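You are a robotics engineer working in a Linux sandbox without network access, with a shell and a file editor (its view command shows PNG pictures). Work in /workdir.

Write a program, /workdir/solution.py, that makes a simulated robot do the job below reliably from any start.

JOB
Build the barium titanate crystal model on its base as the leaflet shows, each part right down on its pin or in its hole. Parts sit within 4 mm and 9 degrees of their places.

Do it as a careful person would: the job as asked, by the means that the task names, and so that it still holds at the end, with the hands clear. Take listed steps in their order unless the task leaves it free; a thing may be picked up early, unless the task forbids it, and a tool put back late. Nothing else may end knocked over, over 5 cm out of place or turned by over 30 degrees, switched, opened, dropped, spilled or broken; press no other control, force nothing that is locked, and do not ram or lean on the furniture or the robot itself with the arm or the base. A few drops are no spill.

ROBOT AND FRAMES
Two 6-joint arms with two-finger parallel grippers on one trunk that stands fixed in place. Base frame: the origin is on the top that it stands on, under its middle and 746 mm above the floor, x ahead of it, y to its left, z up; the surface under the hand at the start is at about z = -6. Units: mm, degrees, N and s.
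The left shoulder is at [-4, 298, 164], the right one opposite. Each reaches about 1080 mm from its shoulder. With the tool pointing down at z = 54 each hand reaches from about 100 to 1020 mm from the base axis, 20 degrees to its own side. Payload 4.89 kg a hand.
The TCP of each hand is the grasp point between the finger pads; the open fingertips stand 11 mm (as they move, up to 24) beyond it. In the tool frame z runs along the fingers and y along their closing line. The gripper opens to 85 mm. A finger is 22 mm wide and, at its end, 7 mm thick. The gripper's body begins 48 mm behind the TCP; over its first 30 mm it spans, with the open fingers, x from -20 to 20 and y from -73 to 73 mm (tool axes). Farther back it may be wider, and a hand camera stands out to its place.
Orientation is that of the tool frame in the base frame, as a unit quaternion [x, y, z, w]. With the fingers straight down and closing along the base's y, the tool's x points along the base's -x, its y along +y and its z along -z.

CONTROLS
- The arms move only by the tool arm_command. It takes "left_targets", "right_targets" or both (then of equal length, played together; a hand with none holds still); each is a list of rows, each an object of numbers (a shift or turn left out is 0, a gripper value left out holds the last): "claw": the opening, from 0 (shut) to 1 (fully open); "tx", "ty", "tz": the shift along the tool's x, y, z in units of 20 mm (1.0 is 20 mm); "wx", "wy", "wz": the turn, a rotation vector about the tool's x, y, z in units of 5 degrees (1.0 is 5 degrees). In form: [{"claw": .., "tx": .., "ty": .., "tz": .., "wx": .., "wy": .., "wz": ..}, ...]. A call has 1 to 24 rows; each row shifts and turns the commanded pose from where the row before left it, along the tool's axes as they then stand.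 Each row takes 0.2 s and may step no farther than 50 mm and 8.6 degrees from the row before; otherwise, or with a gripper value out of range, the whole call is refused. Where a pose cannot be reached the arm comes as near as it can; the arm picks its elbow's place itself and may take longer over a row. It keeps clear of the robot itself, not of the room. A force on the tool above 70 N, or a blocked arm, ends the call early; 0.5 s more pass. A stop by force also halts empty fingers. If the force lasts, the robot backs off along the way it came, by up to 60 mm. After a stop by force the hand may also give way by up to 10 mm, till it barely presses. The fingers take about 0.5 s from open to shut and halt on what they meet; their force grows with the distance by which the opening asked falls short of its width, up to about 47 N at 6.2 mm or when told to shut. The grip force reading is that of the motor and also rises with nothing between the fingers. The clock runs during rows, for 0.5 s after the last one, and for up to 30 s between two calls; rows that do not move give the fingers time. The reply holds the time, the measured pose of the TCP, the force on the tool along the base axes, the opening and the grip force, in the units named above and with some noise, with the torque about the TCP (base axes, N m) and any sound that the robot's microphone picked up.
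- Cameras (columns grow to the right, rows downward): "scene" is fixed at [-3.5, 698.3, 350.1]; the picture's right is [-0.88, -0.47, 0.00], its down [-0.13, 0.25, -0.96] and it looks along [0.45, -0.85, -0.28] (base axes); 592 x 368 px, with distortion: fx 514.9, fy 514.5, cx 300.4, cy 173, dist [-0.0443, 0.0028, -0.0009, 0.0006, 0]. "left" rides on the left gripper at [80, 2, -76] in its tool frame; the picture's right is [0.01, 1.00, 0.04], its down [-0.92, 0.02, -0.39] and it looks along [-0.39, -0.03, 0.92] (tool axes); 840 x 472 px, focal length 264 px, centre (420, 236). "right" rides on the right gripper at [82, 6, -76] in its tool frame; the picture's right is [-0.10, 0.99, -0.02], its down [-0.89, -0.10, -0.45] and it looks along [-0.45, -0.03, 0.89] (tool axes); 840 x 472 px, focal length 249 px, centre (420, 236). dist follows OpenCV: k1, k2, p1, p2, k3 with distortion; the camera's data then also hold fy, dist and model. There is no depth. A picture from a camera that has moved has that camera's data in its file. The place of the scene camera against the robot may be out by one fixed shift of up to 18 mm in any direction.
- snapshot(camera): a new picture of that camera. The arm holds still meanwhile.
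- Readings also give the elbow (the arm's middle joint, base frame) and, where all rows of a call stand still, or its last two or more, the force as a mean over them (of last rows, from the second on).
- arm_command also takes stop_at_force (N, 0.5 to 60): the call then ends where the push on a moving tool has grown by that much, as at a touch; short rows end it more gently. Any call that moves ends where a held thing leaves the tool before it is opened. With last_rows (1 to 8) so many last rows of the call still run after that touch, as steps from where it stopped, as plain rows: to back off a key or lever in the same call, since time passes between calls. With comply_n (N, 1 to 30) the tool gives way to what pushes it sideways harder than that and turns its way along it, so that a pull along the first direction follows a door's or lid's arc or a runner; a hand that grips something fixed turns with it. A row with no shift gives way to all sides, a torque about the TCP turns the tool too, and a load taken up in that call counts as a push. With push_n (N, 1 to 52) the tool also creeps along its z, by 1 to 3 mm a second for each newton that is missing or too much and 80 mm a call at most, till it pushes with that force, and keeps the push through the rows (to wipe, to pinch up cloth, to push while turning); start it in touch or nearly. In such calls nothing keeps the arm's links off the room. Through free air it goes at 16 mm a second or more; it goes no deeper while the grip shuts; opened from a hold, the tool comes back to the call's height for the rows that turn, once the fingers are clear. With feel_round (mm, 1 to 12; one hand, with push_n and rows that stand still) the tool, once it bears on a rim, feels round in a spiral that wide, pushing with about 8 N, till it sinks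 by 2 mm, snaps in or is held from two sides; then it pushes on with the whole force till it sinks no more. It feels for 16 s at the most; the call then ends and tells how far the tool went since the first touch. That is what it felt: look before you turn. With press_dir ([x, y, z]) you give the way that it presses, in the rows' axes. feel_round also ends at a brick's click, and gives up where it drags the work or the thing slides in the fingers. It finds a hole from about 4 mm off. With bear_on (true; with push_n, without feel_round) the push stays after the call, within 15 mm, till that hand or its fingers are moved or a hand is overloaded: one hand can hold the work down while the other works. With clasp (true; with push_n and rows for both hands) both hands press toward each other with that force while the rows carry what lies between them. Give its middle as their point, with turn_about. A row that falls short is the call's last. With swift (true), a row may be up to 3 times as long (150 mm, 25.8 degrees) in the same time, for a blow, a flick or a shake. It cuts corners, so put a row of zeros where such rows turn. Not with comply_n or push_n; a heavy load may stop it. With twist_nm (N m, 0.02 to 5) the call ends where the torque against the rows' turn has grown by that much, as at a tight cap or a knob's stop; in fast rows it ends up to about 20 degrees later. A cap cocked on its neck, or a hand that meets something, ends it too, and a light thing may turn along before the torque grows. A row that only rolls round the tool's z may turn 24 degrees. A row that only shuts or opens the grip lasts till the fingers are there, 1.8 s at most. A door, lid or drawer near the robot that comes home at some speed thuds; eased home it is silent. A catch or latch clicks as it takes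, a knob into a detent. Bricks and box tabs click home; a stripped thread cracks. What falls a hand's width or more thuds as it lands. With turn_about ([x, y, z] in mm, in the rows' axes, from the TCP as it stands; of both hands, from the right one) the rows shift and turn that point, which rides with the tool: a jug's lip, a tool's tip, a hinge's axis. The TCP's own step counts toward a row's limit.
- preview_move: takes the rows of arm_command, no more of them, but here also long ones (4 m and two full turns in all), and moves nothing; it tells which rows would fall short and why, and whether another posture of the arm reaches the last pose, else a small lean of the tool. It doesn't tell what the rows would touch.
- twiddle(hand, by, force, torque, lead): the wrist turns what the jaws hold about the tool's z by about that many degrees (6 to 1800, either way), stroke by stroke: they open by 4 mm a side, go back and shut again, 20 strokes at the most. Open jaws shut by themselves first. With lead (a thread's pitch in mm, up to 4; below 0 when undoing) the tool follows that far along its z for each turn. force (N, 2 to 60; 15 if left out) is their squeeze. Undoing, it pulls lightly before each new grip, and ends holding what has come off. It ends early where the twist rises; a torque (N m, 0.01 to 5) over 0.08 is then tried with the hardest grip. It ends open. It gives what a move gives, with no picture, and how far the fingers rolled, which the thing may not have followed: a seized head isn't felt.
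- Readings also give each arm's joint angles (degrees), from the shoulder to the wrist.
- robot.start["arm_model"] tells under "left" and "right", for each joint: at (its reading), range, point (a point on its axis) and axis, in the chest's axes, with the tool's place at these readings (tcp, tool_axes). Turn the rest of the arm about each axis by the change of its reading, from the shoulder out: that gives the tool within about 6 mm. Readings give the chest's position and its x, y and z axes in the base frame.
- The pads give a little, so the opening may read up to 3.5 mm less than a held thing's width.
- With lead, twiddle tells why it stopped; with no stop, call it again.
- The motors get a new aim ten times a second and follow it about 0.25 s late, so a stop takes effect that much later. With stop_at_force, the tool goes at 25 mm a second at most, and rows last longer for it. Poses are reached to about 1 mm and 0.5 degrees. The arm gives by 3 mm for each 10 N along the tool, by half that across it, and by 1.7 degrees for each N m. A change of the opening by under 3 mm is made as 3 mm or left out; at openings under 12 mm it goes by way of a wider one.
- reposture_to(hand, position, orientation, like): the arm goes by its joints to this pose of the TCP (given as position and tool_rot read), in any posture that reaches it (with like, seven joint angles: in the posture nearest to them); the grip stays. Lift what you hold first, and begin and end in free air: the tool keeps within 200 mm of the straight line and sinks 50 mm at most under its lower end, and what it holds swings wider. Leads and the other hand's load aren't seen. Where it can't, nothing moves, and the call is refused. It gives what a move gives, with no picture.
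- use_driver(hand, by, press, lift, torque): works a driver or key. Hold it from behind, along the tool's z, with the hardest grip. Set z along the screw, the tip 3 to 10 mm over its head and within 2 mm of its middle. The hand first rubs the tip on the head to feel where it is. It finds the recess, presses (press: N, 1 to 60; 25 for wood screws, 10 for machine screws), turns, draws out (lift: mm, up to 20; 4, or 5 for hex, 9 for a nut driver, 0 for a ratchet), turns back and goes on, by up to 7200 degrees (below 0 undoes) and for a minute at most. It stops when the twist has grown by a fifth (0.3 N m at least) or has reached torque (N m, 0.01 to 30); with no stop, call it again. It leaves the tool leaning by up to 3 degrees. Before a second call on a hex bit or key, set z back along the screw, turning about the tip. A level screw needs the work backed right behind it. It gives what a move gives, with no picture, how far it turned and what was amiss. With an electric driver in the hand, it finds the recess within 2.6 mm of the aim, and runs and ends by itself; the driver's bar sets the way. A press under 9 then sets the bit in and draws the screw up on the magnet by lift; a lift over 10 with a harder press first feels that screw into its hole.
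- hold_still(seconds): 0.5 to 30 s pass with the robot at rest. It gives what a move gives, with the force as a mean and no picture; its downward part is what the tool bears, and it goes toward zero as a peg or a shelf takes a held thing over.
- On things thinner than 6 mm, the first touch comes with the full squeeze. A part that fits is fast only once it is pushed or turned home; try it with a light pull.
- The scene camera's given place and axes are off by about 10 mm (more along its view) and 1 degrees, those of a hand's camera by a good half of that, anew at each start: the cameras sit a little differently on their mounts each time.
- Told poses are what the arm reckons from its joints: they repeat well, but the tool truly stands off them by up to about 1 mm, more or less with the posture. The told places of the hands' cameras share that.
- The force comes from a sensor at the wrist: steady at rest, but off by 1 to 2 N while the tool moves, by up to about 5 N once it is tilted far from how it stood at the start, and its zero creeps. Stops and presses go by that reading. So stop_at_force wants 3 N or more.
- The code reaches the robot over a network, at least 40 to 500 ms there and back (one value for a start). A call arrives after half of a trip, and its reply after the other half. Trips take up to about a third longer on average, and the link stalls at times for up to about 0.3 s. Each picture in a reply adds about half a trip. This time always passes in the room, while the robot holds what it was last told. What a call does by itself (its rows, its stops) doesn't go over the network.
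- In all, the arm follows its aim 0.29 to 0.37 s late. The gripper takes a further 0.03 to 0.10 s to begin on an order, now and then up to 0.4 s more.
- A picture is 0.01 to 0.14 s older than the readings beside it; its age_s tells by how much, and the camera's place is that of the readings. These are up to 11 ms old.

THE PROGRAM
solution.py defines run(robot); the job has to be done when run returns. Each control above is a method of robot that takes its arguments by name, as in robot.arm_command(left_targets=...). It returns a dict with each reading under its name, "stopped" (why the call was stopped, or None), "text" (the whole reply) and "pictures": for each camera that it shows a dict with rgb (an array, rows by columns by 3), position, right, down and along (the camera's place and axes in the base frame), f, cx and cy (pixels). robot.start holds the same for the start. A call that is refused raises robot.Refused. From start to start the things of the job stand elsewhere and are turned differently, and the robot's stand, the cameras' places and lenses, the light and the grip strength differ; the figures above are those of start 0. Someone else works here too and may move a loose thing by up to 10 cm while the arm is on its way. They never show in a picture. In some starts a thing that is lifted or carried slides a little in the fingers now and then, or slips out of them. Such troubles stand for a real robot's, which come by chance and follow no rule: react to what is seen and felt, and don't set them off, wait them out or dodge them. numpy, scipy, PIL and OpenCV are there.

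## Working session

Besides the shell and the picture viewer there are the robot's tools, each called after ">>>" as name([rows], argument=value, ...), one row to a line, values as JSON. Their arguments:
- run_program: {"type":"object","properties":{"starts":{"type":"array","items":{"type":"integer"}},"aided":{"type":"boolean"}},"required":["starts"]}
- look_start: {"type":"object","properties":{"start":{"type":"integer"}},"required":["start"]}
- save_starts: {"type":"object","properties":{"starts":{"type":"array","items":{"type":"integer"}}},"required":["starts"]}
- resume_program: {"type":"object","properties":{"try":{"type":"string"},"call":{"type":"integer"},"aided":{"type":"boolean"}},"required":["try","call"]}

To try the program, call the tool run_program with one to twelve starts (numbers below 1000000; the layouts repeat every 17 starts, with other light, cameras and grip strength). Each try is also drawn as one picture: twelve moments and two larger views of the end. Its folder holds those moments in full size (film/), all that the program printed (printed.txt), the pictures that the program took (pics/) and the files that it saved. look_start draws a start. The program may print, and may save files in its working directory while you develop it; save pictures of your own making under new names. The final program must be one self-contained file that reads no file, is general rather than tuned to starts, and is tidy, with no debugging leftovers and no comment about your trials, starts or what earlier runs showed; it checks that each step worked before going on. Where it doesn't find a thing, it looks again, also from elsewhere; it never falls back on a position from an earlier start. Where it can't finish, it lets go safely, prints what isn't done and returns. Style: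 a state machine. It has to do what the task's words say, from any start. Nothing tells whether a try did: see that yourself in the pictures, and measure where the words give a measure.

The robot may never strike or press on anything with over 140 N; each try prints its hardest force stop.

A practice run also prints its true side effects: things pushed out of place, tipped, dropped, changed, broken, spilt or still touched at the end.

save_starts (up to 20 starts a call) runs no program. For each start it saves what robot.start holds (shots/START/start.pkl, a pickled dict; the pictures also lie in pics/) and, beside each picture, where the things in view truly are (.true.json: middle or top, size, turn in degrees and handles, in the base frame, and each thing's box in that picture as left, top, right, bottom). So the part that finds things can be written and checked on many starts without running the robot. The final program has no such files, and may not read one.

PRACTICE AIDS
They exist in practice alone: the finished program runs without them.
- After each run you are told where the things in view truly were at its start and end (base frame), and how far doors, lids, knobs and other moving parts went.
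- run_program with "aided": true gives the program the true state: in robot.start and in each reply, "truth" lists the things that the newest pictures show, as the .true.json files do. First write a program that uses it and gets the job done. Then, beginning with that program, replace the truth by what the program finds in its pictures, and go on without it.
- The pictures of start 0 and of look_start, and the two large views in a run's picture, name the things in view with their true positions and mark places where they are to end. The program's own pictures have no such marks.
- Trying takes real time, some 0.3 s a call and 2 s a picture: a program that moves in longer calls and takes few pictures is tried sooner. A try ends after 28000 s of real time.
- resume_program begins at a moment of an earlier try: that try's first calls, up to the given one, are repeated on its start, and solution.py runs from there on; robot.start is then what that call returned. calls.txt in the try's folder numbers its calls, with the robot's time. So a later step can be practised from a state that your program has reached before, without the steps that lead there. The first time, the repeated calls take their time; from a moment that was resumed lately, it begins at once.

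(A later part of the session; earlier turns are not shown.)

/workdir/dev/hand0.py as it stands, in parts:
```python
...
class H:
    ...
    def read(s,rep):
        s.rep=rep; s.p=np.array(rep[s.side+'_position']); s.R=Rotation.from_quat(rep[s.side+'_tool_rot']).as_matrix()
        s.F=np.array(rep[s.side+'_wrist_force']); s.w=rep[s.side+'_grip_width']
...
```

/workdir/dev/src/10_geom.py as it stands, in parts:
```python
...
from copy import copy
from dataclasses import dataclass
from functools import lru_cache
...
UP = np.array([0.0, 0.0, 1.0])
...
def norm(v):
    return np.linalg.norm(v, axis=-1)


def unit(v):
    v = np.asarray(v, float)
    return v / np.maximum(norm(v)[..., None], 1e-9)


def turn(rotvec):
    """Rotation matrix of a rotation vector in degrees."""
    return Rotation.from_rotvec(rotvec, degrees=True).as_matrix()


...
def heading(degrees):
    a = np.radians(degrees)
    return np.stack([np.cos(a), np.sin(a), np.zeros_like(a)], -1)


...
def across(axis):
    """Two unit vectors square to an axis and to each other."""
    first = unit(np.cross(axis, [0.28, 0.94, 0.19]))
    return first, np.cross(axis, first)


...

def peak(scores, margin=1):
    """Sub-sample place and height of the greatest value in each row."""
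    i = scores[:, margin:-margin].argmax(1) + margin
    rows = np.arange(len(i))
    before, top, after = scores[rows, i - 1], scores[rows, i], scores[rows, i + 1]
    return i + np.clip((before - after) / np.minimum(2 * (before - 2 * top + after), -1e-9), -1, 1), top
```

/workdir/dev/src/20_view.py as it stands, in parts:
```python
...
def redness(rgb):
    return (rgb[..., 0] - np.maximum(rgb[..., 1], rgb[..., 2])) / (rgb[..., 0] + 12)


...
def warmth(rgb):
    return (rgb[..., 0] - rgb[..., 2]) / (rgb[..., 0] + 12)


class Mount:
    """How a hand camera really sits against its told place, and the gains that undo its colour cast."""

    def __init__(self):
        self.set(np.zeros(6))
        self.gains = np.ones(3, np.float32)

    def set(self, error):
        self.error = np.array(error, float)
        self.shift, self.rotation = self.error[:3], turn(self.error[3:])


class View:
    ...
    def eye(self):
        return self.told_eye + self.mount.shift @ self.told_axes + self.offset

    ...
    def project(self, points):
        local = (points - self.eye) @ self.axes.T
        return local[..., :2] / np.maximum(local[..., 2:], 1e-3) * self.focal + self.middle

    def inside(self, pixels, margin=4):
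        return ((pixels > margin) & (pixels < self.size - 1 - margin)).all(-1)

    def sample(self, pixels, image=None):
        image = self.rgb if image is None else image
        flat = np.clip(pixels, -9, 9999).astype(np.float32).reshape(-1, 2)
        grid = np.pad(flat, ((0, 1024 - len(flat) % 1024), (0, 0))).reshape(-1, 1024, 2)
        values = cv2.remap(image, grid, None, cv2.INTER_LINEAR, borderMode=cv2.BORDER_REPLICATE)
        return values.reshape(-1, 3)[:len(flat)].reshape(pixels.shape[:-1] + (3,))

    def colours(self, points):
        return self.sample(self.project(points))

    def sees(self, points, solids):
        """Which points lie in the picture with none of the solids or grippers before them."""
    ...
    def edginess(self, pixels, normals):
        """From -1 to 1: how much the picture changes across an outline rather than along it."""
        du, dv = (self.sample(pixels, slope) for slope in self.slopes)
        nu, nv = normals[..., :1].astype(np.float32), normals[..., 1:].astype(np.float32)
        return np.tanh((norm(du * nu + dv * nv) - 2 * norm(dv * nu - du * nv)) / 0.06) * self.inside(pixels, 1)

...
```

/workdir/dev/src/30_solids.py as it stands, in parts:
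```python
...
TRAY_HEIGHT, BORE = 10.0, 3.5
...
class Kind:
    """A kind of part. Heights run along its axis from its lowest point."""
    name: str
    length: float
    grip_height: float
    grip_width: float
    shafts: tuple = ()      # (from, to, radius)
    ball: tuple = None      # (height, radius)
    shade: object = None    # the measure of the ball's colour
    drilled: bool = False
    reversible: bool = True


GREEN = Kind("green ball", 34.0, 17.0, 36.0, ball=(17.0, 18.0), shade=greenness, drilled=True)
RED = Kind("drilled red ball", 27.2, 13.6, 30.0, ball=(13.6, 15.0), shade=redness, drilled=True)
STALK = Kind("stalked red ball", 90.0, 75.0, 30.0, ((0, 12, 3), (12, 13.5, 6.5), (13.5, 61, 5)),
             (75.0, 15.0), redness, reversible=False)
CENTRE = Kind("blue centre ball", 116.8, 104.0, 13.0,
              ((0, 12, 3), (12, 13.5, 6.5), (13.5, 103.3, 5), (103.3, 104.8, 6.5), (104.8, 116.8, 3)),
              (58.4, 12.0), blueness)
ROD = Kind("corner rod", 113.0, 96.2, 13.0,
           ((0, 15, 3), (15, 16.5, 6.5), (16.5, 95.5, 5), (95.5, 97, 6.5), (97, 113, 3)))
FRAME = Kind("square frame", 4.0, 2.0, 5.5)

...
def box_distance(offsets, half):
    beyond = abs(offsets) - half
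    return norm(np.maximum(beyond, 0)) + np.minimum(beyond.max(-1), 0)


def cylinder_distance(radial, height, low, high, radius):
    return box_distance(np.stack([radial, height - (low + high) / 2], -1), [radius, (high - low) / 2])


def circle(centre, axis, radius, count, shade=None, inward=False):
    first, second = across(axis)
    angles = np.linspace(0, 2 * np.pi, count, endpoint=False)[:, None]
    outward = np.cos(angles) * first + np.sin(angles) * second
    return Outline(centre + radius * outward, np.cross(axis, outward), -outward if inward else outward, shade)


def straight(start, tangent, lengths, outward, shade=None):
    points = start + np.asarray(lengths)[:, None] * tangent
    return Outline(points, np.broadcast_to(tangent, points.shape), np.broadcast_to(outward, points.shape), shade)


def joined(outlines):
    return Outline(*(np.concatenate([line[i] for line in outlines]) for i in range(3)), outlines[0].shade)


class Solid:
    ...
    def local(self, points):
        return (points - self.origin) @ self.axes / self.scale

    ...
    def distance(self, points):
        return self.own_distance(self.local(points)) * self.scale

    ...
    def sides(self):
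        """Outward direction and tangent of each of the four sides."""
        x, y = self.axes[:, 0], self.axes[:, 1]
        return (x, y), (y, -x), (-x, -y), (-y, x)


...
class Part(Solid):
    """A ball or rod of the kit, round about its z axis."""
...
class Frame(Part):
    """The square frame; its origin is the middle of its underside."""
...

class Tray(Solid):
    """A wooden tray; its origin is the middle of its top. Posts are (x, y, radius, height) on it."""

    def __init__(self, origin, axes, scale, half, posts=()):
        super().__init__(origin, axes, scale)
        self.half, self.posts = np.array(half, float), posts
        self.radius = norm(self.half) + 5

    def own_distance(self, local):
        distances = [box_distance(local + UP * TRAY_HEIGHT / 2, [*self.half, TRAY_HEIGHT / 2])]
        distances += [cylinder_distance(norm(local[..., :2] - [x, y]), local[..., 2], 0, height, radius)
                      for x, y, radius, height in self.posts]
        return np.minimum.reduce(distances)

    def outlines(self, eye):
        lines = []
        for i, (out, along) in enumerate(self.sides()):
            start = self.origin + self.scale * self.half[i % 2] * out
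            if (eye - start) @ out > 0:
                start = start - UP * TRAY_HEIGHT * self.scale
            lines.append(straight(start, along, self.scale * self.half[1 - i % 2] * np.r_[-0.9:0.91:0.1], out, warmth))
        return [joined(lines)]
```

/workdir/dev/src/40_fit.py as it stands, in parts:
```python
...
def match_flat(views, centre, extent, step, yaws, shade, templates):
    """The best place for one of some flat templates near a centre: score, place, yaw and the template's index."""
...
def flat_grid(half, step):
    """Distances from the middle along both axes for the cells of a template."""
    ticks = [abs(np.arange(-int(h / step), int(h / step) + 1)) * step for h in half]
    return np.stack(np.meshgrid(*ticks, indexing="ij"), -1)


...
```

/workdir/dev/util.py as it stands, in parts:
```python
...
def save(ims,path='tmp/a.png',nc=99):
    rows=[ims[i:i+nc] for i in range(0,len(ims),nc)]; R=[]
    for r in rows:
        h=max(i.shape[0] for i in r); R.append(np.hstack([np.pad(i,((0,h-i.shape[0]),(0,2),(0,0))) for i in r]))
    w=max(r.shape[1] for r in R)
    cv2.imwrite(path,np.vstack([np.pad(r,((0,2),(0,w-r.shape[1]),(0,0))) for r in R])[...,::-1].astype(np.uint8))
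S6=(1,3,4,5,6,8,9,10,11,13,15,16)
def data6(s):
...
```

```bash
cd /workdir; python - <<'E'
import re
p='dev/src/30_solids.py'; s=open(p).read()
i=s.index('class Tray(Solid):')
s=s[:i]+'''class Tray(Solid):
    """A wooden tray; its origin is the middle of its top. Posts are (x, y, radius, height) on it."""
    HALF = np.array([115.0, 140.0])
    radius, posts, battens = 185.0, (), ()

    def own_distance(self, local):
        distances = [box_distance(local + UP * TRAY_HEIGHT / 2, [*self.HALF, TRAY_HEIGHT / 2])]
        distances += [box_distance(local - [0, y, 6.5], [75, 4, 6.5]) for y in self.battens]
        distances += [cylinder_distance(norm(local[..., :2] - [x, y]), local[..., 2], 0, height, radius)
                      for x, y, radius, height in self.posts]
        return np.minimum.reduce(distances)

    def outlines(self, eye):
        lines = []
        for i, (out, along) in enumerate(self.sides()):
            start = self.origin + self.scale * self.HALF[i % 2] * out
            if (eye - start) @ out > 0:
                start = start - UP * TRAY_HEIGHT * self.scale
            lines.append(straight(start, along, self.scale * self.HALF[1 - i % 2] * np.r_[-0.9:0.91:0.1], out, warmth))
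        return [joined(lines)]


class BallTray(Tray):
    posts = (*((x, y, 2.5, 11) for x in (-78, -6) for y in (-105, -35, 35, 105)),
             (72, -85, 2.5, 11), (72, 85, 2.5, 11), (72, 0, 9, 14))


class RodTray(Tray):
    posts = tuple((x, y, 9, height) for x in (-90, -30, 30, 90) for y, height in ((45, 17), (110, 14)))
    battens = (-97, -27)


'''
open(p,'w').write(s)
p='dev/src/10_geom.py'; s=open(p).read()
s=s.replace('from dataclasses import dataclass','from dataclasses import dataclass, replace')
s=s.replace('''def peak(scores''','''def upright(axis):
    """Axes whose z is the given direction."""
    return np.stack([*across(axis), axis], 1)


def directions(bearings, elevations):
    """Unit vectors for every pair of a bearing and an elevation."""
    rise = np.radians(np.atleast_1d(elevations))[:, None, None]
    return (np.cos(rise) * heading(np.atleast_1d(bearings)) + np.sin(rise) * UP).reshape(-1, 3)


def summits(image, spacing, least):
    """Row and column of each local maximum above some height, the highest first."""
    image = image.astype(np.float32)
    places = np.argwhere((image == cv2.dilate(image, np.ones((spacing, spacing), np.uint8))) & (image > least))
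    return places[np.argsort(-image[tuple(places.T)])]


def peak(scores''')
open(p,'w').write(s)
E
cat > dev/src/50_find.py <<'E'
# ---------------------------------------------------------------- finding loose parts

COLOUR_LEVELS = {greenness: (0.26, 0.19), redness: (0.45, 0.35), blueness: (0.2, 0.12)}


def ball_guesses(view, shade, radius):
    """Rough centres of balls, from the size and place of the round patches of their colour."""
    colour = cv2.GaussianBlur(shade(view.rgb), (0, 0), 1.0)
    for level in COLOUR_LEVELS[shade]:
        _, labels, stats, _ = cv2.connectedComponentsWithStats((colour < level).astype(np.uint8), connectivity=4)
        patches = (colour >= level) | (stats[labels, cv2.CC_STAT_AREA] < 250)
        depth = cv2.distanceTransform(np.pad(patches, 1).astype(np.uint8), cv2.DIST_L2, 0)[1:-1, 1:-1]
        for row, column in summits(cv2.GaussianBlur(depth, (0, 0), 1.5), 9, 4.0)[:40]:
            ray = np.r_[[column, row] - view.middle, view.focal] @ view.axes
            yield view.eye + ray * radius / depth[row, column]


def coloured(ball, views, solids):
    """The share of a ball's visible face that shows its colour, and in how many views it can be seen."""
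    centre, radius, shade = ball.level(ball.kind.ball[0]), ball.kind.ball[1] * ball.scale, ball.kind.shade
    shares = []
    for view in views:
        toward = unit(view.eye - centre)
        face = circle(centre + 0.72 * radius * toward, toward, 0.72 * radius, 16).points
        seen = view.sees(face, solids)
        if seen.sum() > 7:
            shares.append(np.mean(shade(view.colours(face[seen])) > COLOUR_LEVELS[shade][1]))
    return np.mean(shares or [0]), len(shares)


def find_balls(views, kind, scale, table, solids):
    """Plain spheres of a kind's size and colour that are none of the known solids."""
    radius = kind.ball[1]
    sphere = replace(kind, length=2 * radius, ball=(radius, radius), shafts=(), drilled=False)
    balls = []
    for view in views:
        for guess in ball_guesses(view, kind.shade, radius * scale):
            ray, slack = unit(guess - view.eye), 0.2 * norm(guess - view.eye)
            known = [part.level(part.kind.ball[0]) for part in [*solids, *balls]
                     if isinstance(part, Part) and part.kind.shade is kind.shade]
            if any(norm(np.cross(c - guess, ray)) < 0.7 * radius and norm(c - guess) < 2 * slack for c in known):
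                continue
            if not -slack < guess[2] - table - radius < 90 + slack or slack > 110:
                continue
            guess = guess + ray * min(0, (table + radius + 5 - guess[2]) / ray[2])
            found = fit(Part(sphere, guess - UP * radius * scale, np.eye(3), scale), views, [*solids, *balls],
                        [10, 10, 40, 0, 0, 0], axes=upright(ray), reaches=(10, 6, 3, 2))
            share, count = coloured(found.thing, views, [*solids, *balls])
            apart = all(norm(c - found.thing.centre) > 1.5 * radius for c in known)
            if found.support > 0.55 and share > 0.65 and count > 1 and apart and found.thing.origin[2] > table - 5:
                balls.append(found.thing)
    return balls


def shaft_scores(views, starts, axes, lengths, radius):
    """From -1 to 1: how well the two edges of a shaft show, for many starts and axes at once."""
    points = starts[..., None, :] + lengths[:, None] * axes[..., None, :]
    total, weight = 0.0, 0.3
    for view in views:
        side = np.cross(axes[..., None, :], unit(view.eye - points))
        edges = [view.project(points + sign * radius * unit(side)) for sign in (1, -1)]
        normals = unit(edges[0][..., -1:, ::-1] - edges[0][..., :1, ::-1]) * [1, -1]
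        left, right = (view.edginess(pixels, normals) for pixels in edges)
        broadside = norm(side) * view.inside(edges[0])
        total = total + (broadside * (left + right + 2 * np.minimum(left, right)) / 4).mean(-1)
        weight = weight + broadside.mean(-1)
    return total / weight


def with_shaft(ball, kind, views, table):
    """The part of a kind whose shaft best fits on a ball, and the shaft's score."""
    scale, height = ball.scale, kind.ball[0]
    steepest = np.degrees(np.arcsin(np.clip((ball.centre[2] - table + 2) / (height * scale), 0, 1)))
    axes = np.concatenate([directions(np.arange(0, 360, 1.5 / max(np.cos(np.radians(rise)), 0.004)), rise)
                           for rise in np.arange(steepest, steepest - 32, -2.0)])
    lengths = np.arange(16, kind.length - 15, 5.0) - height
    lengths = scale * lengths[abs(lengths) > kind.ball[1] + 5]
    scores = shaft_scores(views, ball.centre, axes, lengths, 5 * scale)
    axis = axes[scores.argmax()]
    return Part(kind, ball.centre - height * scale * axis, upright(axis), scale), scores.max()


def with_bore(ball, kind, views, solids):
    """The drilled ball whose bore best fits the dark spots on a ball, and how dark they are, from 0 to 1."""
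    radius = kind.ball[1] * ball.scale
    axes = np.concatenate([directions(np.arange(0, 360, 5 / max(np.cos(np.radians(rise)), 0.01)), rise)
                           for rise in np.arange(90, -1, -5.0)])
    total, weight = np.zeros(len(axes)), np.full(len(axes), 0.15)
    for view in views:
        ends = axes * np.sign(axes @ (view.eye - ball.centre))[:, None]
        facing = (ends * unit(view.eye - ball.centre - radius * ends)).sum(1)
        facing = np.maximum(facing - 0.25, 0) * view.sees(ball.centre + radius * ends, solids)
        first, second = across(ends)
        around = np.stack([0.88 * ends + 0.47 * aside for aside in (first, second, -first, -second)])
        outer = np.sort(view.colours(ball.centre + radius * around).max(-1), 0)[1]
        inner = view.colours(ball.centre + 0.86 * radius * ends).max(-1)
        total, weight = total + facing * (1 - inner / (outer + 1)), weight + facing
    axis = axes[(total / weight).argmax()]
    return Part(kind, ball.centre - kind.length / 2 * ball.scale * axis, upright(axis), ball.scale), (total / weight).max()


def standing_rods(views, centre, extent, scale):
    """Guesses at corner rods that stand near a centre."""
    ticks = np.arange(-extent, extent, 1.5)
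    feet = centre + ticks[:, None, None] * heading(0) + ticks[None, :, None] * heading(90)
    scores = shaft_scores(views, feet, UP, scale * np.arange(24, 90, 9.0), 5 * scale)
    return [(Part(ROD, feet[i, j], np.eye(3), scale), scores[i, j]) for i, j in summits(scores, 9, 0.05)[:14]]


def find_frame(views, centre, extent, scale):
    """The frame, roughly, lying level near a centre."""
    step = 2.0
    cells = flat_grid((76, 76), step / scale)
    steel = Frame(np.zeros(3), np.eye(3), 1.0).distance(np.dstack([cells, np.full(cells.shape[:2], 2.0)])) < 0
    template = cv2.GaussianBlur(steel.astype(np.float32), (0, 0), 0.8)
    template -= cv2.GaussianBlur(template, (0, 0), 3.0)
    score, place, yaw, _ = match_flat(views, centre, extent, step, np.arange(-45, 45, 2.5),
                                      lambda rgb: rgb[..., 2], [template])
    return Frame(place - UP * FRAME.length * scale, turn([0, 0, yaw]), scale), score


def find_tray(views, centre, extent, scale, solids):
    """A tray near a centre, as a Fit; the steel holders on it tell its kind and which way round it lies."""
    step = 4.0
    template = (flat_grid(Tray.HALF + 16, step / scale) < Tray.HALF).all(-1)
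    _, place, yaw, _ = match_flat(views, centre, extent, step, np.arange(-90, 90, 3.0),
                                  lambda rgb: np.clip(warmth(rgb) / 0.15, 0, 1), [template])
    return fit(Tray(place, turn([0, 0, yaw]), scale), views, solids, [10, 10, 0, 0, 0, 3], reaches=(8, 4, 2.5, 2))


E
cat >> dev/util.py <<'E'
def draw(v,things,solids=(),sc=1,crop=None,col=(255,255,0)):
    im=cv2.resize(v.rgb,None,fx=sc,fy=sc,interpolation=cv2.INTER_CUBIC).clip(0,255).astype(np.uint8)
    for t in things:
        for o in t.outlines(v.eye):
            px=v.project(o.points[v.sees(o.points,[t,*solids])])
            for u,w in np.round((px+.5)*sc-.5).astype(int): im[w,u]=col
    if crop is not None:
        c=(v.project(np.array(crop[0],float))*sc).astype(int); w,h=crop[1:]
        im=np.pad(im,((h,h),(w,w),(0,0))); c=np.clip(c,0,[im.shape[1]-2*w,im.shape[0]-2*h]); im=im[c[1]:c[1]+2*h,c[0]:c[0]+2*w]
    return im
E
cat > dev/t9.py <<'E'
exec(open('dev/util.py').read())
import time
TR=pickle.load(open('tmp/tray7.pkl','rb')); ALL={}
for s in (map(int,sys.argv[1:]) if sys.argv[1:] else S6):
    V,b,T=data6(s); k=b.scale; table=b.origin[2]-21*k; ALL[s]=[]
    for side in ('left','right'):
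        t0=time.time(); vs=V('tray',side)+V('home',side); o,a,ball=TR[s,side]; tr=(BallTray if ball else RodTray)(o,a,k)
        on=lambda p:(abs(tr.local(p.centre)[:2])<Tray.HALF+15).all()
        balls=[]
        for kind in (GREEN,RED,CENTRE): balls+=find_balls(vs,kind,k,table,balls)
        nb=len(balls); balls=[x for x in balls if on(x)]; t1=time.time(); parts=[]; notes={}
        for x in balls:
            oth=[y for y in balls if y is not x]
            if x.kind.shade is greenness: p,sc=with_bore(x,GREEN,vs,oth); n='%.2f'%sc
            elif x.kind.shade is blueness: p,sc=with_shaft(x,CENTRE,vs,table); n='%.2f'%sc
            else:
                p1,s1=with_bore(x,RED,vs,oth); p2,s2=with_shaft(x,STALK,vs,table); p=p2 if x.centre[2]>table+55 else p1; n='%.2f/%.2f'%(s1,s2)
            parts.append((p,n))
        t2=time.time()
        if not ball:
            for p,sc in standing_rods(vs,tr.origin,160,k):
                if all(norm((p.origin-q.centre)[:2])>11 for q,_ in parts): parts.append((p,'%.2f'%sc))
            p,sc=find_frame(vs,tr.origin+UP*17*k,190,k); parts.append((p,'%.2f'%sc))
        t3=time.time()
        for p,n in parts:
            f=fit(p,vs,[tr]+[q for q,_ in parts if q is not p and q.kind is not ROD],[3,3,3,4,4,4],p.centre,reaches=(3,2,2)); q=f.thing
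            e=min([norm(np.array(t['centre'])-q.centre) for t in T if t['name']==q.kind.name]+[99])
            notes.setdefault(q.kind.name[:6],[]).append('[%s s%.2f z%.1f t%.0f%s]'%(n,f.support,q.origin[2]-tr.origin[2],q.tilt,' e%.1f'%e if e<20 else '')); ALL[s].append((q.kind.name,q.origin,q.axes,f.support,side))
        print(s,side,nb,'%.1f %.1f %.1f %.1f'%(t1-t0,t2-t1,t3-t2,time.time()-t3))
        for a in notes: print('   ',a,len(notes[a]),''.join(notes[a]))
pickle.dump(ALL,open('tmp/parts9.pkl','wb'))
E
python dev/t9.py 1 3 4 5
```

```text
1 left 7 0.7 0.4 0.8 1.4
    stalke 4 [0.11/-0.20 s0.46 z10.9 t31 e14.2][0.13/-0.32 s0.41 z5.6 t25 e11.2][0.11/-0.22 s0.51 z8.6 t30 e14.0][0.10/-0.17 s0.50 z12.3 t31]
    corner 3 [0.23 s0.35 z1.2 t5][0.17 s0.40 z-3.2 t1][0.08 s0.29 z0.9 t4]
    square 1 [0.84 s0.92 z13.7 t0]
1 right 14 3.5 0.7 0.0 1.0
    green  8 [0.63 s0.82 z-1.4 t2 e2.6][0.73 s0.87 z-1.1 t2 e1.9][0.72 s0.88 z-0.2 t2 e1.1][0.68 s0.90 z0.4 t2 e1.2][0.77 s0.85 z-0.3 t2 e1.0][0.68 s0.89 z-0.1 t2 e1.0][0.73 s0.91 z-0.1 t2 e1.1][0.77 s0.90 z-0.3 t2 e1.1]
    drille 2 [0.50/-0.04 s0.69 z-0.5 t2][0.65/-0.14 s0.86 z-0.3 t4]
3 left 10 0.8 0.8 0.0 1.1
    green  8 [0.71 s0.96 z0.2 t0 e0.6][0.76 s0.88 z-0.4 t1 e1.1][0.73 s0.90 z0.0 t0 e0.7][0.83 s0.93 z-0.2 t1 e1.2][0.72 s0.92 z-0.4 t1 e0.6][0.74 s0.90 z0.1 t1 e0.9][0.81 s0.91 z-0.3 t0 e1.0][0.75 s0.93 z0.0 t1 e0.5]
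    drille 2 [0.69/-0.05 s0.91 z-0.4 t1][0.66/-0.05 s0.88 z-0.1 t1]
3 right 9 4.9 0.3 0.7 1.8
    stalke 4 [0.11/-0.05 s0.69 z2.5 t6 e3.3][0.08/-0.09 s0.74 z0.5 t1 e0.3][0.06/0.02 s0.73 z1.6 t0 e0.9][0.07/0.05 s0.44 z8.2 t30]
    corner 9 [0.16 s0.27 z-0.4 t6][0.14 s0.73 z1.1 t0 e1.7][0.14 s0.69 z1.4 t0 e2.0][0.09 s0.06 z0.4 t1][0.09 s0.27 z-0.6 t1][0.08 s0.02 z0.9 t3][0.06 s0.05 z0.1 t1][0.06 s0.50 z1.8 t2 e3.2][0.05 s0.72 z1.1 t0 e1.8]
    square 1 [0.83 s0.89 z12.4 t0]
4 left 10 1.4 0.8 0.0 1.1
    green  8 [0.76 s0.97 z0.2 t1 e0.5][0.71 s0.90 z-0.1 t0 e0.6][0.74 s0.88 z-0.4 t0 e0.5][0.71 s0.89 z0.4 t0 e0.5][0.74 s0.96 z0.1 t0 e0.5][0.76 s0.87 z-0.3 t1 e0.8][0.74 s0.94 z-0.2 t1 e0.4][0.75 s0.88 z0.1 t1 e0.7]
    drille 2 [0.69/-0.10 s0.91 z-0.7 t2][0.70/-0.01 s0.94 z-0.2 t1]
4 right 8 3.1 0.2 0.7 1.8
    stalke 3 [0.08/-0.02 s0.69 z2.5 t2 e0.8][0.02/0.04 s0.71 z1.8 t1 e0.2][0.02/0.06 s0.78 z0.2 t1]
    corner 13 [0.20 s0.26 z-0.1 t1][0.20 s0.27 z0.1 t1][0.18 s0.73 z1.0 t0 e1.4][0.17 s0.60 z2.0 t1 e0.4][0.15 s0.71 z0.9 t0 e1.2][0.13 s0.33 z-0.6 t1][0.12 s0.36 z-0.3 t1][0.10 s0.72 z0.8 t0 e1.2][0.07 s0.11 z1.7 t2][0.07 s0.21 z0.5 t1][0.05 s0.10 z-0.7 t4][0.05 s0.12 z-0.1 t1][0.05 s0.08 z-0.3 t4]
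    square 1 [0.76 s0.82 z12.3 t1]
5 left 9 1.0 0.3 0.7 1.6
    stalke 4 [0.08/-0.06 s0.48 z11.1 t29][0.07/-0.13 s0.42 z9.7 t29 e13.7][0.05/-0.10 s0.74 z2.1 t1 e1.2][0.13/-0.12 s0.68 z-1.1 t2 e1.8]
    corner 5 [0.34 s0.74 z0.5 t0 e1.7][0.17 s0.32 z-0.6 t2][0.11 s0.37 z0.8 t1 e10.0][0.07 s0.66 z2.8 t1 e1.2][0.07 s0.68 z2.7 t0 e1.7]
    square 1 [0.85 s0.92 z13.1 t0]
5 right 11 3.2 0.9 0.0 1.4
    green  8 [0.83 s0.86 z-0.6 t3 e1.0][0.73 s0.85 z-0.5 t3 e1.2][0.67 s0.89 z-0.7 t3 e1.3][0.65 s0.94 z-0.4 t1 e0.6][0.77 s0.88 z-1.0 t3 e1.3][0.77 s0.88 z-1.0 t3 e1.1][0.74 s0.86 z-0.8 t3 e0.5][0.72 s0.85 z-0.3 t4 e1.0]
    drille 2 [0.72/-0.14 s0.80 z-0.0 t4][0.62/-0.00 s0.92 z-0.4 t2]
    blue c 1 [-0.24 s0.78 z1.5 t0]
```

```bash
cd /workdir; cat > dev/t10.py <<'E'
exec(open('dev/util.py').read())
TR=pickle.load(open('tmp/tray7.pkl','rb')); ims=[]
for s in (1,3,5,8):
    V,b,T=data6(s); k=b.scale
    for side in ('left','right'):
        o,a,ball=TR[s,side]; tr=Tray(o,a,k); vs=V('tray',side)
        if not ball: A=[draw(v,[],sc=2.5,crop=(tr.at([0,70,50]),330,200)) for v in vs[1:]]
        else: B=draw(vs[2],[],sc=2.5,crop=(tr.at([72,0,50]),150,200))
    ims+=A+[B]
save(ims,nc=3)
E
python dev/t10.py
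```

```text
(no output)
```

View /workdir/tmp/a.png

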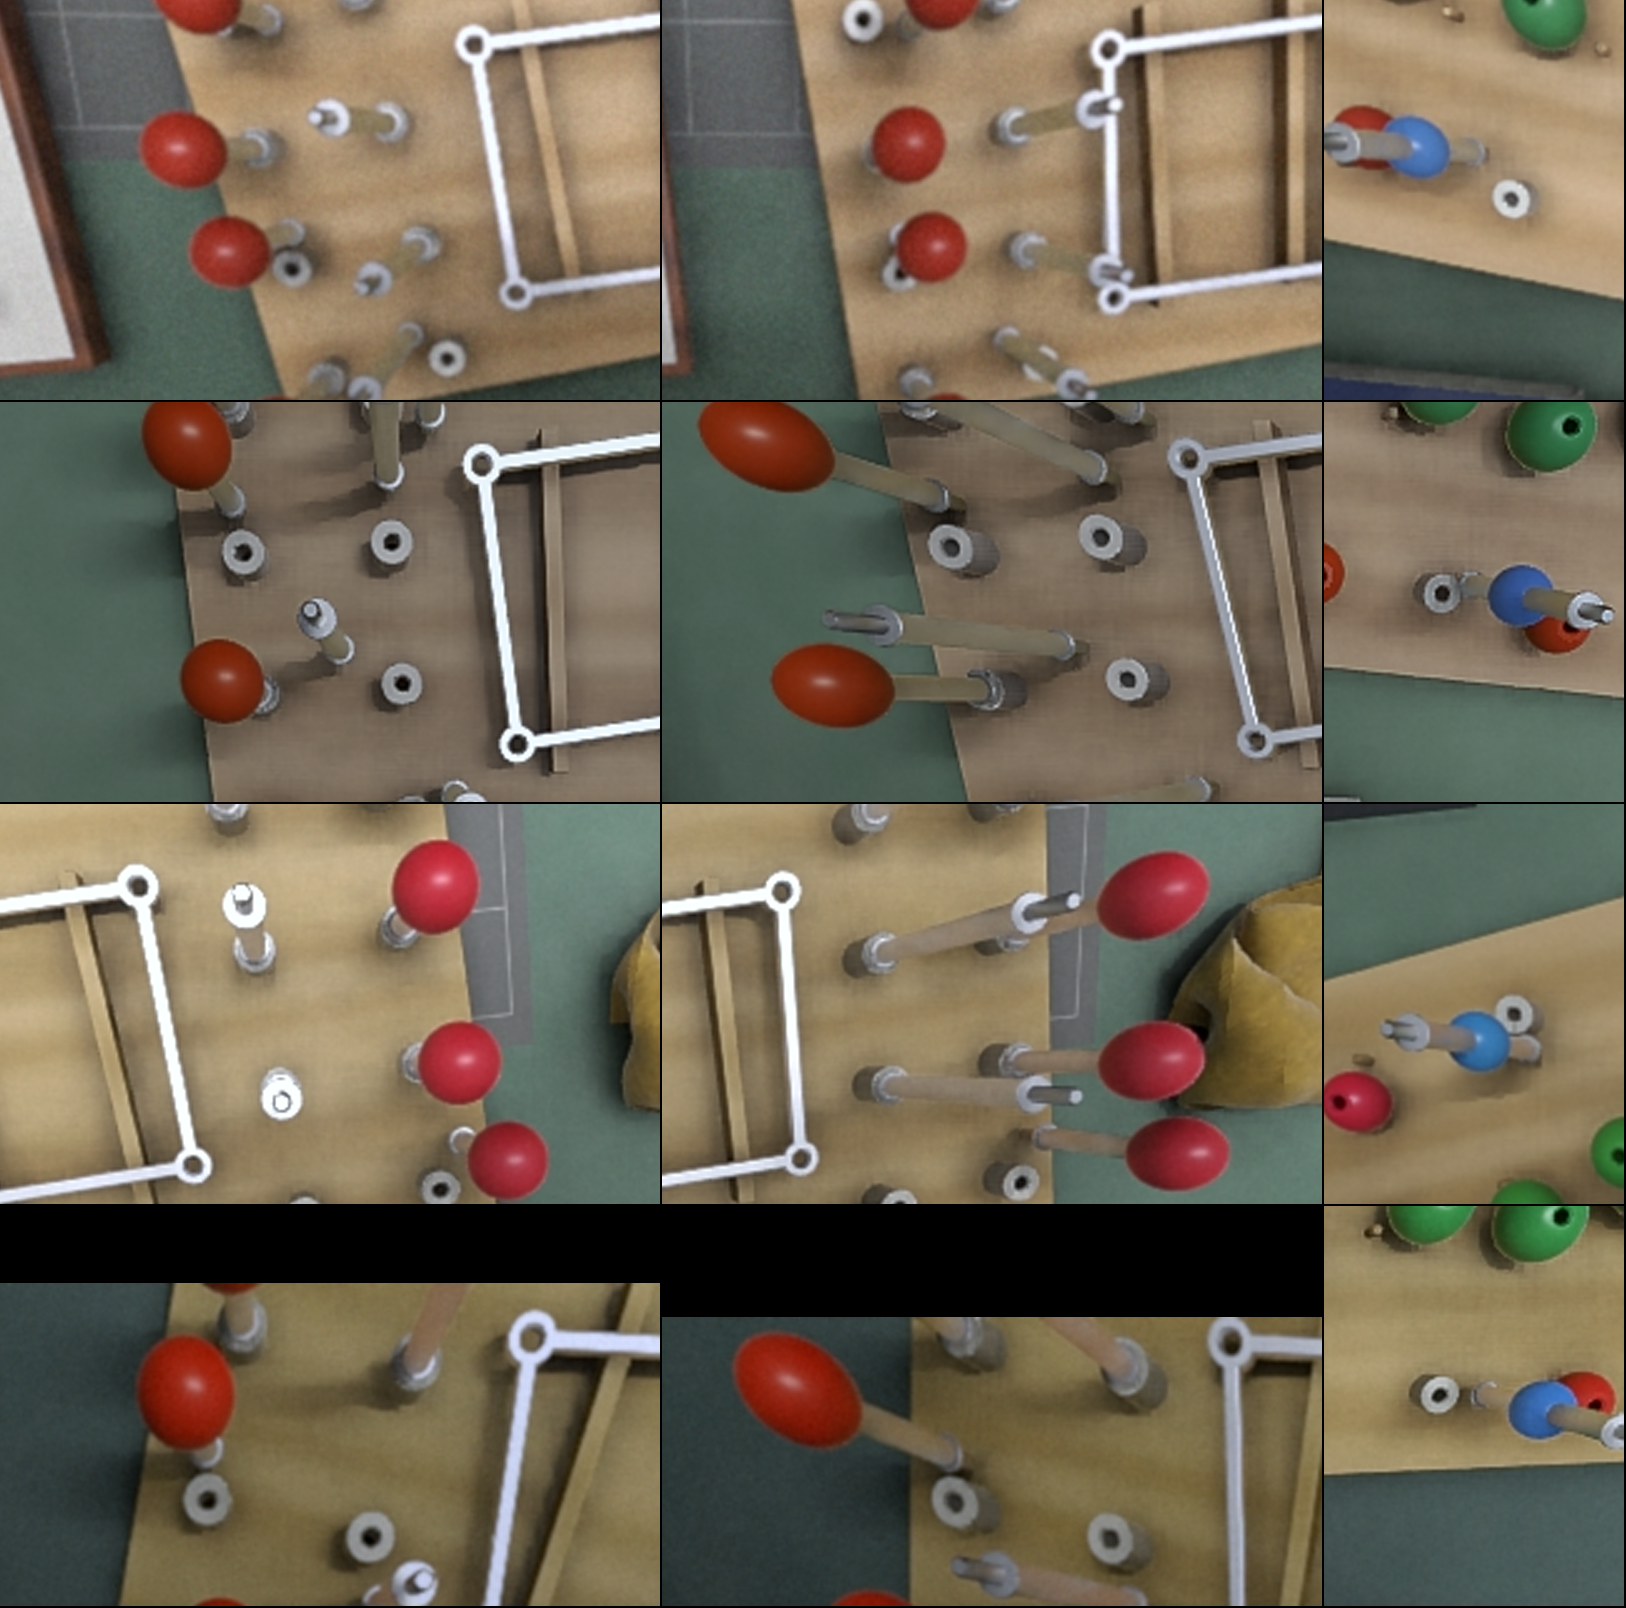

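```bash
cd /workdir; python - <<'E'
p='dev/src/20_view.py'; s=open(p).read()
s=s.replace('''class Mount:''','''def steeliness(rgb):
    return np.clip((0.2 - np.maximum(warmth(rgb), 3 * (rgb[..., 1] - rgb[..., ::2].mean(-1)) / (rgb[..., 1] + 12)))
                   / 0.1, 0, 1)


def woodiness(rgb):
    return np.clip(np.minimum(warmth(rgb) - 0.04, 0.5 - redness(rgb)) / 0.1, 0, 1)


class Mount:''')
open(p,'w').write(s)
p='dev/src/50_find.py'; s=open(p).read()
a=s.index('def ball_guesses'); b=s.index('def coloured')
s=s[:a]+'''def patch_depths(view, shade, level):
    """For each pixel, how deep it lies in a patch of a colour; highlights and bores are filled in."""
    other = cv2.GaussianBlur(shade(view.rgb), (0, 0), 1.0) < level
    _, labels, stats, _ = cv2.connectedComponentsWithStats(other.astype(np.uint8), connectivity=4)
    patches = ~other | (stats[labels, cv2.CC_STAT_AREA] < 250)
    depths = cv2.distanceTransform(np.pad(patches, 1).astype(np.uint8), cv2.DIST_L2, 0)[1:-1, 1:-1]
    return cv2.GaussianBlur(depths, (0, 0), 1.0)


def ball_guesses(views, shade, radius, heights):
    """Places where patches of a colour in several views agree with a ball's size, the best first."""
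    guesses = []
    for level in COLOUR_LEVELS[shade]:
        depths = [patch_depths(view, shade, level) for view in views]
        for view, own in zip(views, depths):
            for row, column in summits(own, 9, 3.5)[:60]:
                ray = np.r_[[column, row] - view.middle, view.focal] @ view.axes
                places = view.eye + ray * ((heights - view.eye[2]) / min(ray[2], -1))[:, None]
                total, count = 0.0, 0
                for other, depth in zip(views, depths):
                    pixels = other.project(places)
                    size = other.sample(pixels, depth) * ((places - other.eye) @ other.axes[2]) / other.focal
                    seen = other.inside(pixels, 8)
                    total, count = total + seen * np.maximum(1 - abs(size / radius - 0.95), 0), count + seen
                scores = total / np.maximum(count, 2)
                guesses.append((scores.max(), places[scores.argmax()]))
    return [place for score, place in sorted(guesses, key=lambda guess: -guess[0]) if score > 0.45]


'''+s[b:]
a=s.index('    balls = []\n    for view in views:'); b=s.index('def with_shaft')
s=s[:a]+'''    tried = [part.level(part.kind.ball[0]) for part in solids if isinstance(part, Part) and part.kind.ball]
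    balls = []
    for guess in ball_guesses(views, kind.shade, radius * scale, table + np.arange(radius - 4, 125, 2.0)):
        if all(norm(guess - place) > 0.5 * radius for place in tried) and clearance_of(guess, [*solids, *balls]) > 4:
            tried.append(guess)
            found = fit(Part(sphere, guess - UP * radius * scale, np.eye(3), scale), views, [*solids, *balls],
                        [10, 10, 10, 0, 0, 0], reaches=(8, 5, 3, 2))
            share, count = coloured(found.thing, views, [*solids, *balls])
            if found.support > 0.45 and share > 0.55 and count > 1:
                if clearance_of(found.thing.centre, [*solids, *balls]) > 0.6 * radius:
                    balls.append(found.thing)
    return balls


def clearance_of(point, solids):
    return min([solid.distance(point) for solid in solids], default=np.inf)


def shaft_scores(kind, views, origins, axes, scale):
    """From 0 to 1: how well a part's wooden shaft and steel ends show, for many origins and axes at once."""
    scores = 1.0
    for heights, radius, material in kind.marks:
        points = origins[..., None, :] + scale * np.array(heights)[:, None] * axes[..., None, :]
        total, count = 0.0, 0
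        for view in views:
            aside = (radius + 3.5) * scale * unit(np.cross(axes[..., None, :], view.eye - points))
            pixels = view.project(points)
            beside = [material(view.colours(points + offset)) for offset in (aside, -aside)]
            seen = view.inside(pixels)
            alone = 1 - (0.35 if material is steeliness else 0.1) * (beside[0] + beside[1])
            total, count = total + (seen * material(view.sample(pixels)) * alone).mean(-1), count + seen.mean(-1)
        scores = scores * total / np.maximum(count, 2)
    return scores ** (1 / len(kind.marks))


'''+s[b:]
s=s.replace('''    lengths = np.arange(16, kind.length - 15, 5.0) - height
    lengths = scale * lengths[abs(lengths) > kind.ball[1] + 5]
    scores = shaft_scores(views, ball.centre, axes, lengths, 5 * scale)
''','''    scores = shaft_scores(kind, views, ball.centre - height * scale * axes, axes, scale) + 0.1 * (axes[:, 2] > 0.9999)
''')
s=s.replace("shaft_scores(views, feet, UP, scale * np.arange(24, 90, 9.0), 5 * scale)","shaft_scores(ROD, views, feet, UP, scale)").replace("summits(scores, 9, 0.05)[:14]","summits(cv2.GaussianBlur(scores, (0, 0), 0.7), 11, 0.35)[:14]")
s=s.replace("lambda rgb: np.clip(warmth(rgb) / 0.15, 0, 1)","woodiness")
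open(p,'w').write(s)
p='dev/src/20_view.py'; s=open(p).read()
s=s.replace("return values.reshape(-1, 3)[:len(flat)].reshape(pixels.shape[:-1] + (3,))","return values.reshape(-1, *image.shape[2:])[:len(flat)].reshape(pixels.shape[:-1] + image.shape[2:])")
open(p,'w').write(s)
p='dev/src/30_solids.py'; s=open(p).read()
a=s.index('    drilled: bool = False'); b=s.index('FRAME = Kind')
s=s[:a]+'''    marks: tuple = ()       # (heights, radius, material) by which a shaft is told
    drilled: bool = False
    reversible: bool = True


GREEN = Kind("green ball", 34.0, 17.0, 36.0, ball=(17.0, 18.0), shade=greenness, drilled=True)
RED = Kind("drilled red ball", 27.2, 13.6, 30.0, ball=(13.6, 15.0), shade=redness, drilled=True)
STALK = Kind("stalked red ball", 90.0, 75.0, 30.0, ((0, 12, 3), (12, 13.5, 6.5), (13.5, 61, 5)),
             (75.0, 15.0), redness, (((6, 10, 12), 6, steeliness), ((20, 28, 36), 5, woodiness)), reversible=False)
CENTRE = Kind("blue centre ball", 116.8, 104.0, 13.0,
              ((0, 12, 3), (12, 13.5, 6.5), (13.5, 103.3, 5), (103.3, 104.8, 6.5), (104.8, 116.8, 3)),
              (58.4, 12.0), blueness,
              (((6, 10, 12), 6, steeliness), ((22, 30, 80, 88), 5, woodiness), ((104, 108, 113), 5, steeliness)))
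ROD = Kind("corner rod", 113.0, 96.2, 13.0,
           ((0, 15, 3), (15, 16.5, 6.5), (16.5, 95.5, 5), (95.5, 97, 6.5), (97, 113, 3)),
           marks=(((7, 11, 14), 6, steeliness), ((32, 56, 80), 5, woodiness), ((96, 102, 109), 5, steeliness)))
'''+s[b:]
open(p,'w').write(s)
E
sed -i "s/    for a in notes: print.*/    for a in notes: print('   ',a,len(notes[a]),''.join(notes[a]) if a not in ('green ','drille','square') else '',end='' if a in ('green ','drille','square') else '\\\\n')/" dev/t9.py
python dev/t9.py 1 3 4 5 8
```

```text
1 left 7 0.7 0.4 0.8 2.8
    stalke 4 [0.11/0.57 s0.68 z-0.6 t0 e1.2][0.10/0.62 s0.64 z0.8 t0 e2.0][0.13/0.69 s0.66 z-1.1 t0 e1.9][0.10/0.90 s0.64 z1.4 t3]
    corner 13 [0.84 s0.70 z1.5 t0 e1.3][0.79 s0.51 z3.2 t1 e1.8][0.80 s0.35 z-0.1 t2 e3.7][0.69 s0.66 z3.3 t0 e1.0][0.56 s0.27 z0.6 t1][0.49 s0.28 z-1.0 t2][0.52 s0.27 z1.0 t1][0.47 s0.29 z-2.5 t2][0.47 s0.37 z2.2 t4][0.44 s0.21 z1.2 t2][0.42 s0.26 z-3.8 t4][0.43 s0.33 z-3.5 t4][0.41 s0.23 z3.2 t2]
    square 1 1 right 16 3.6 0.7 0.0 1.3
    green  8     drille 2     blue c 1 [0.56 s0.83 z0.8 t0]
3 left 11 1.0 0.8 0.0 1.4
    green  8     drille 2     blue c 1 [0.68 s0.80 z0.9 t0]
3 right 9 4.5 0.3 0.7 2.9
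    stalke 4 [0.08/0.76 s0.56 z11.5 t33 e15.9][0.11/0.70 s0.73 z1.8 t2 e0.8][0.06/0.72 s0.67 z1.2 t2 e1.2][0.07/0.71 s0.54 z2.7 t19]
    corner 14 [0.80 s0.63 z0.8 t0 e1.5][0.76 s0.73 z1.1 t0 e1.7][0.73 s0.70 z1.4 t0 e2.0][0.72 s0.72 z1.1 t0 e1.8][0.60 s0.17 z-0.6 t3][0.59 s0.24 z1.2 t2][0.56 s0.24 z3.0 t1][0.57 s0.31 z3.1 t3][0.53 s0.30 z1.0 t2][0.52 s0.23 z-2.2 t2][0.55 s0.24 z1.5 t1][0.53 s0.27 z2.1 t3][0.50 s0.27 z0.5 t1][0.49 s0.19 z2.1 t2]
    square 1 4 left 11 4.2 0.8 0.0 1.3
    green  8     drille 2     blue c 1 [0.71 s0.82 z0.9 t0]
4 right 8 5.7 0.2 0.7 2.5
    stalke 3 [0.02/0.71 s0.78 z0.2 t1][0.02/0.73 s0.71 z1.8 t1 e0.2][0.08/0.83 s0.60 z2.3 t2 e1.6]
    corner 14 [0.84 s0.72 z0.8 t0 e1.2][0.79 s0.73 z1.1 t0 e1.5][0.79 s0.65 z2.1 t2 e1.3][0.79 s0.57 z-3.2 t1 e3.1][0.61 s0.29 z0.8 t1][0.60 s0.27 z3.6 t1][0.51 s0.22 z1.0 t2][0.49 s0.20 z-1.5 t1][0.53 s0.23 z3.5 t1][0.51 s0.17 z1.0 t2][0.53 s0.29 z1.7 t2][0.51 s0.16 z0.8 t2 e20.0][0.44 s0.23 z1.0 t2][0.41 s0.26 z2.1 t1]
    square 1 5 left 10 1.7 0.3 0.7 3.1
    stalke 4 [0.08/0.87 s0.68 z1.8 t3][0.07/0.76 s0.60 z1.2 t2 e0.8][0.05/0.80 s0.72 z1.8 t3 e1.5][0.13/0.77 s0.48 z4.1 t21 e10.3]
    corner 14 [0.90 s0.74 z0.5 t0 e1.8][0.77 s0.49 z2.2 t0 e2.7][0.76 s0.67 z2.7 t0 e1.7][0.72 s0.65 z2.6 t1 e1.0][0.54 s0.21 z-0.4 t2][0.53 s0.20 z0.5 t3][0.54 s0.18 z2.0 t2][0.50 s0.21 z-1.6 t1][0.54 s0.19 z0.3 t0][0.49 s0.17 z1.1 t2][0.48 s0.18 z0.1 t2][0.47 s0.09 z0.0 t1][0.46 s0.24 z0.2 t2][0.46 s0.19 z-0.9 t1]
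    square 1 5 right 11 3.8 0.9 0.0 1.4
    green  8     drille 2     blue c 1 [0.46 s0.78 z1.5 t0]
8 left 11 4.2 0.7 0.0 1.4
    green  8     drille 2     blue c 1 [0.65 s0.79 z1.9 t0]
8 right 6 6.0 0.2 0.7 2.3
    stalke 3 [0.11/0.79 s0.65 z-0.3 t4 e2.4][0.07/0.69 s0.61 z-0.4 t2 e0.9][0.07/0.62 s0.69 z-0.4 t0]
    corner 13 [0.84 s0.36 z0.9 t2 e3.4][0.77 s0.60 z2.3 t1 e0.8][0.72 s0.70 z1.1 t0 e1.2][0.63 s0.23 z1.2 t1][0.63 s0.24 z1.0 t2][0.62 s0.23 z1.7 t1][0.62 s0.20 z0.3 t1][0.62 s0.30 z0.2 t1][0.56 s0.15 z-1.6 t1][0.54 s0.21 z0.2 t3][0.53 s0.15 z1.7 t1][0.54 s0.21 z-0.1 t3][0.54 s0.23 z0.0 t3]
    square 1 
```

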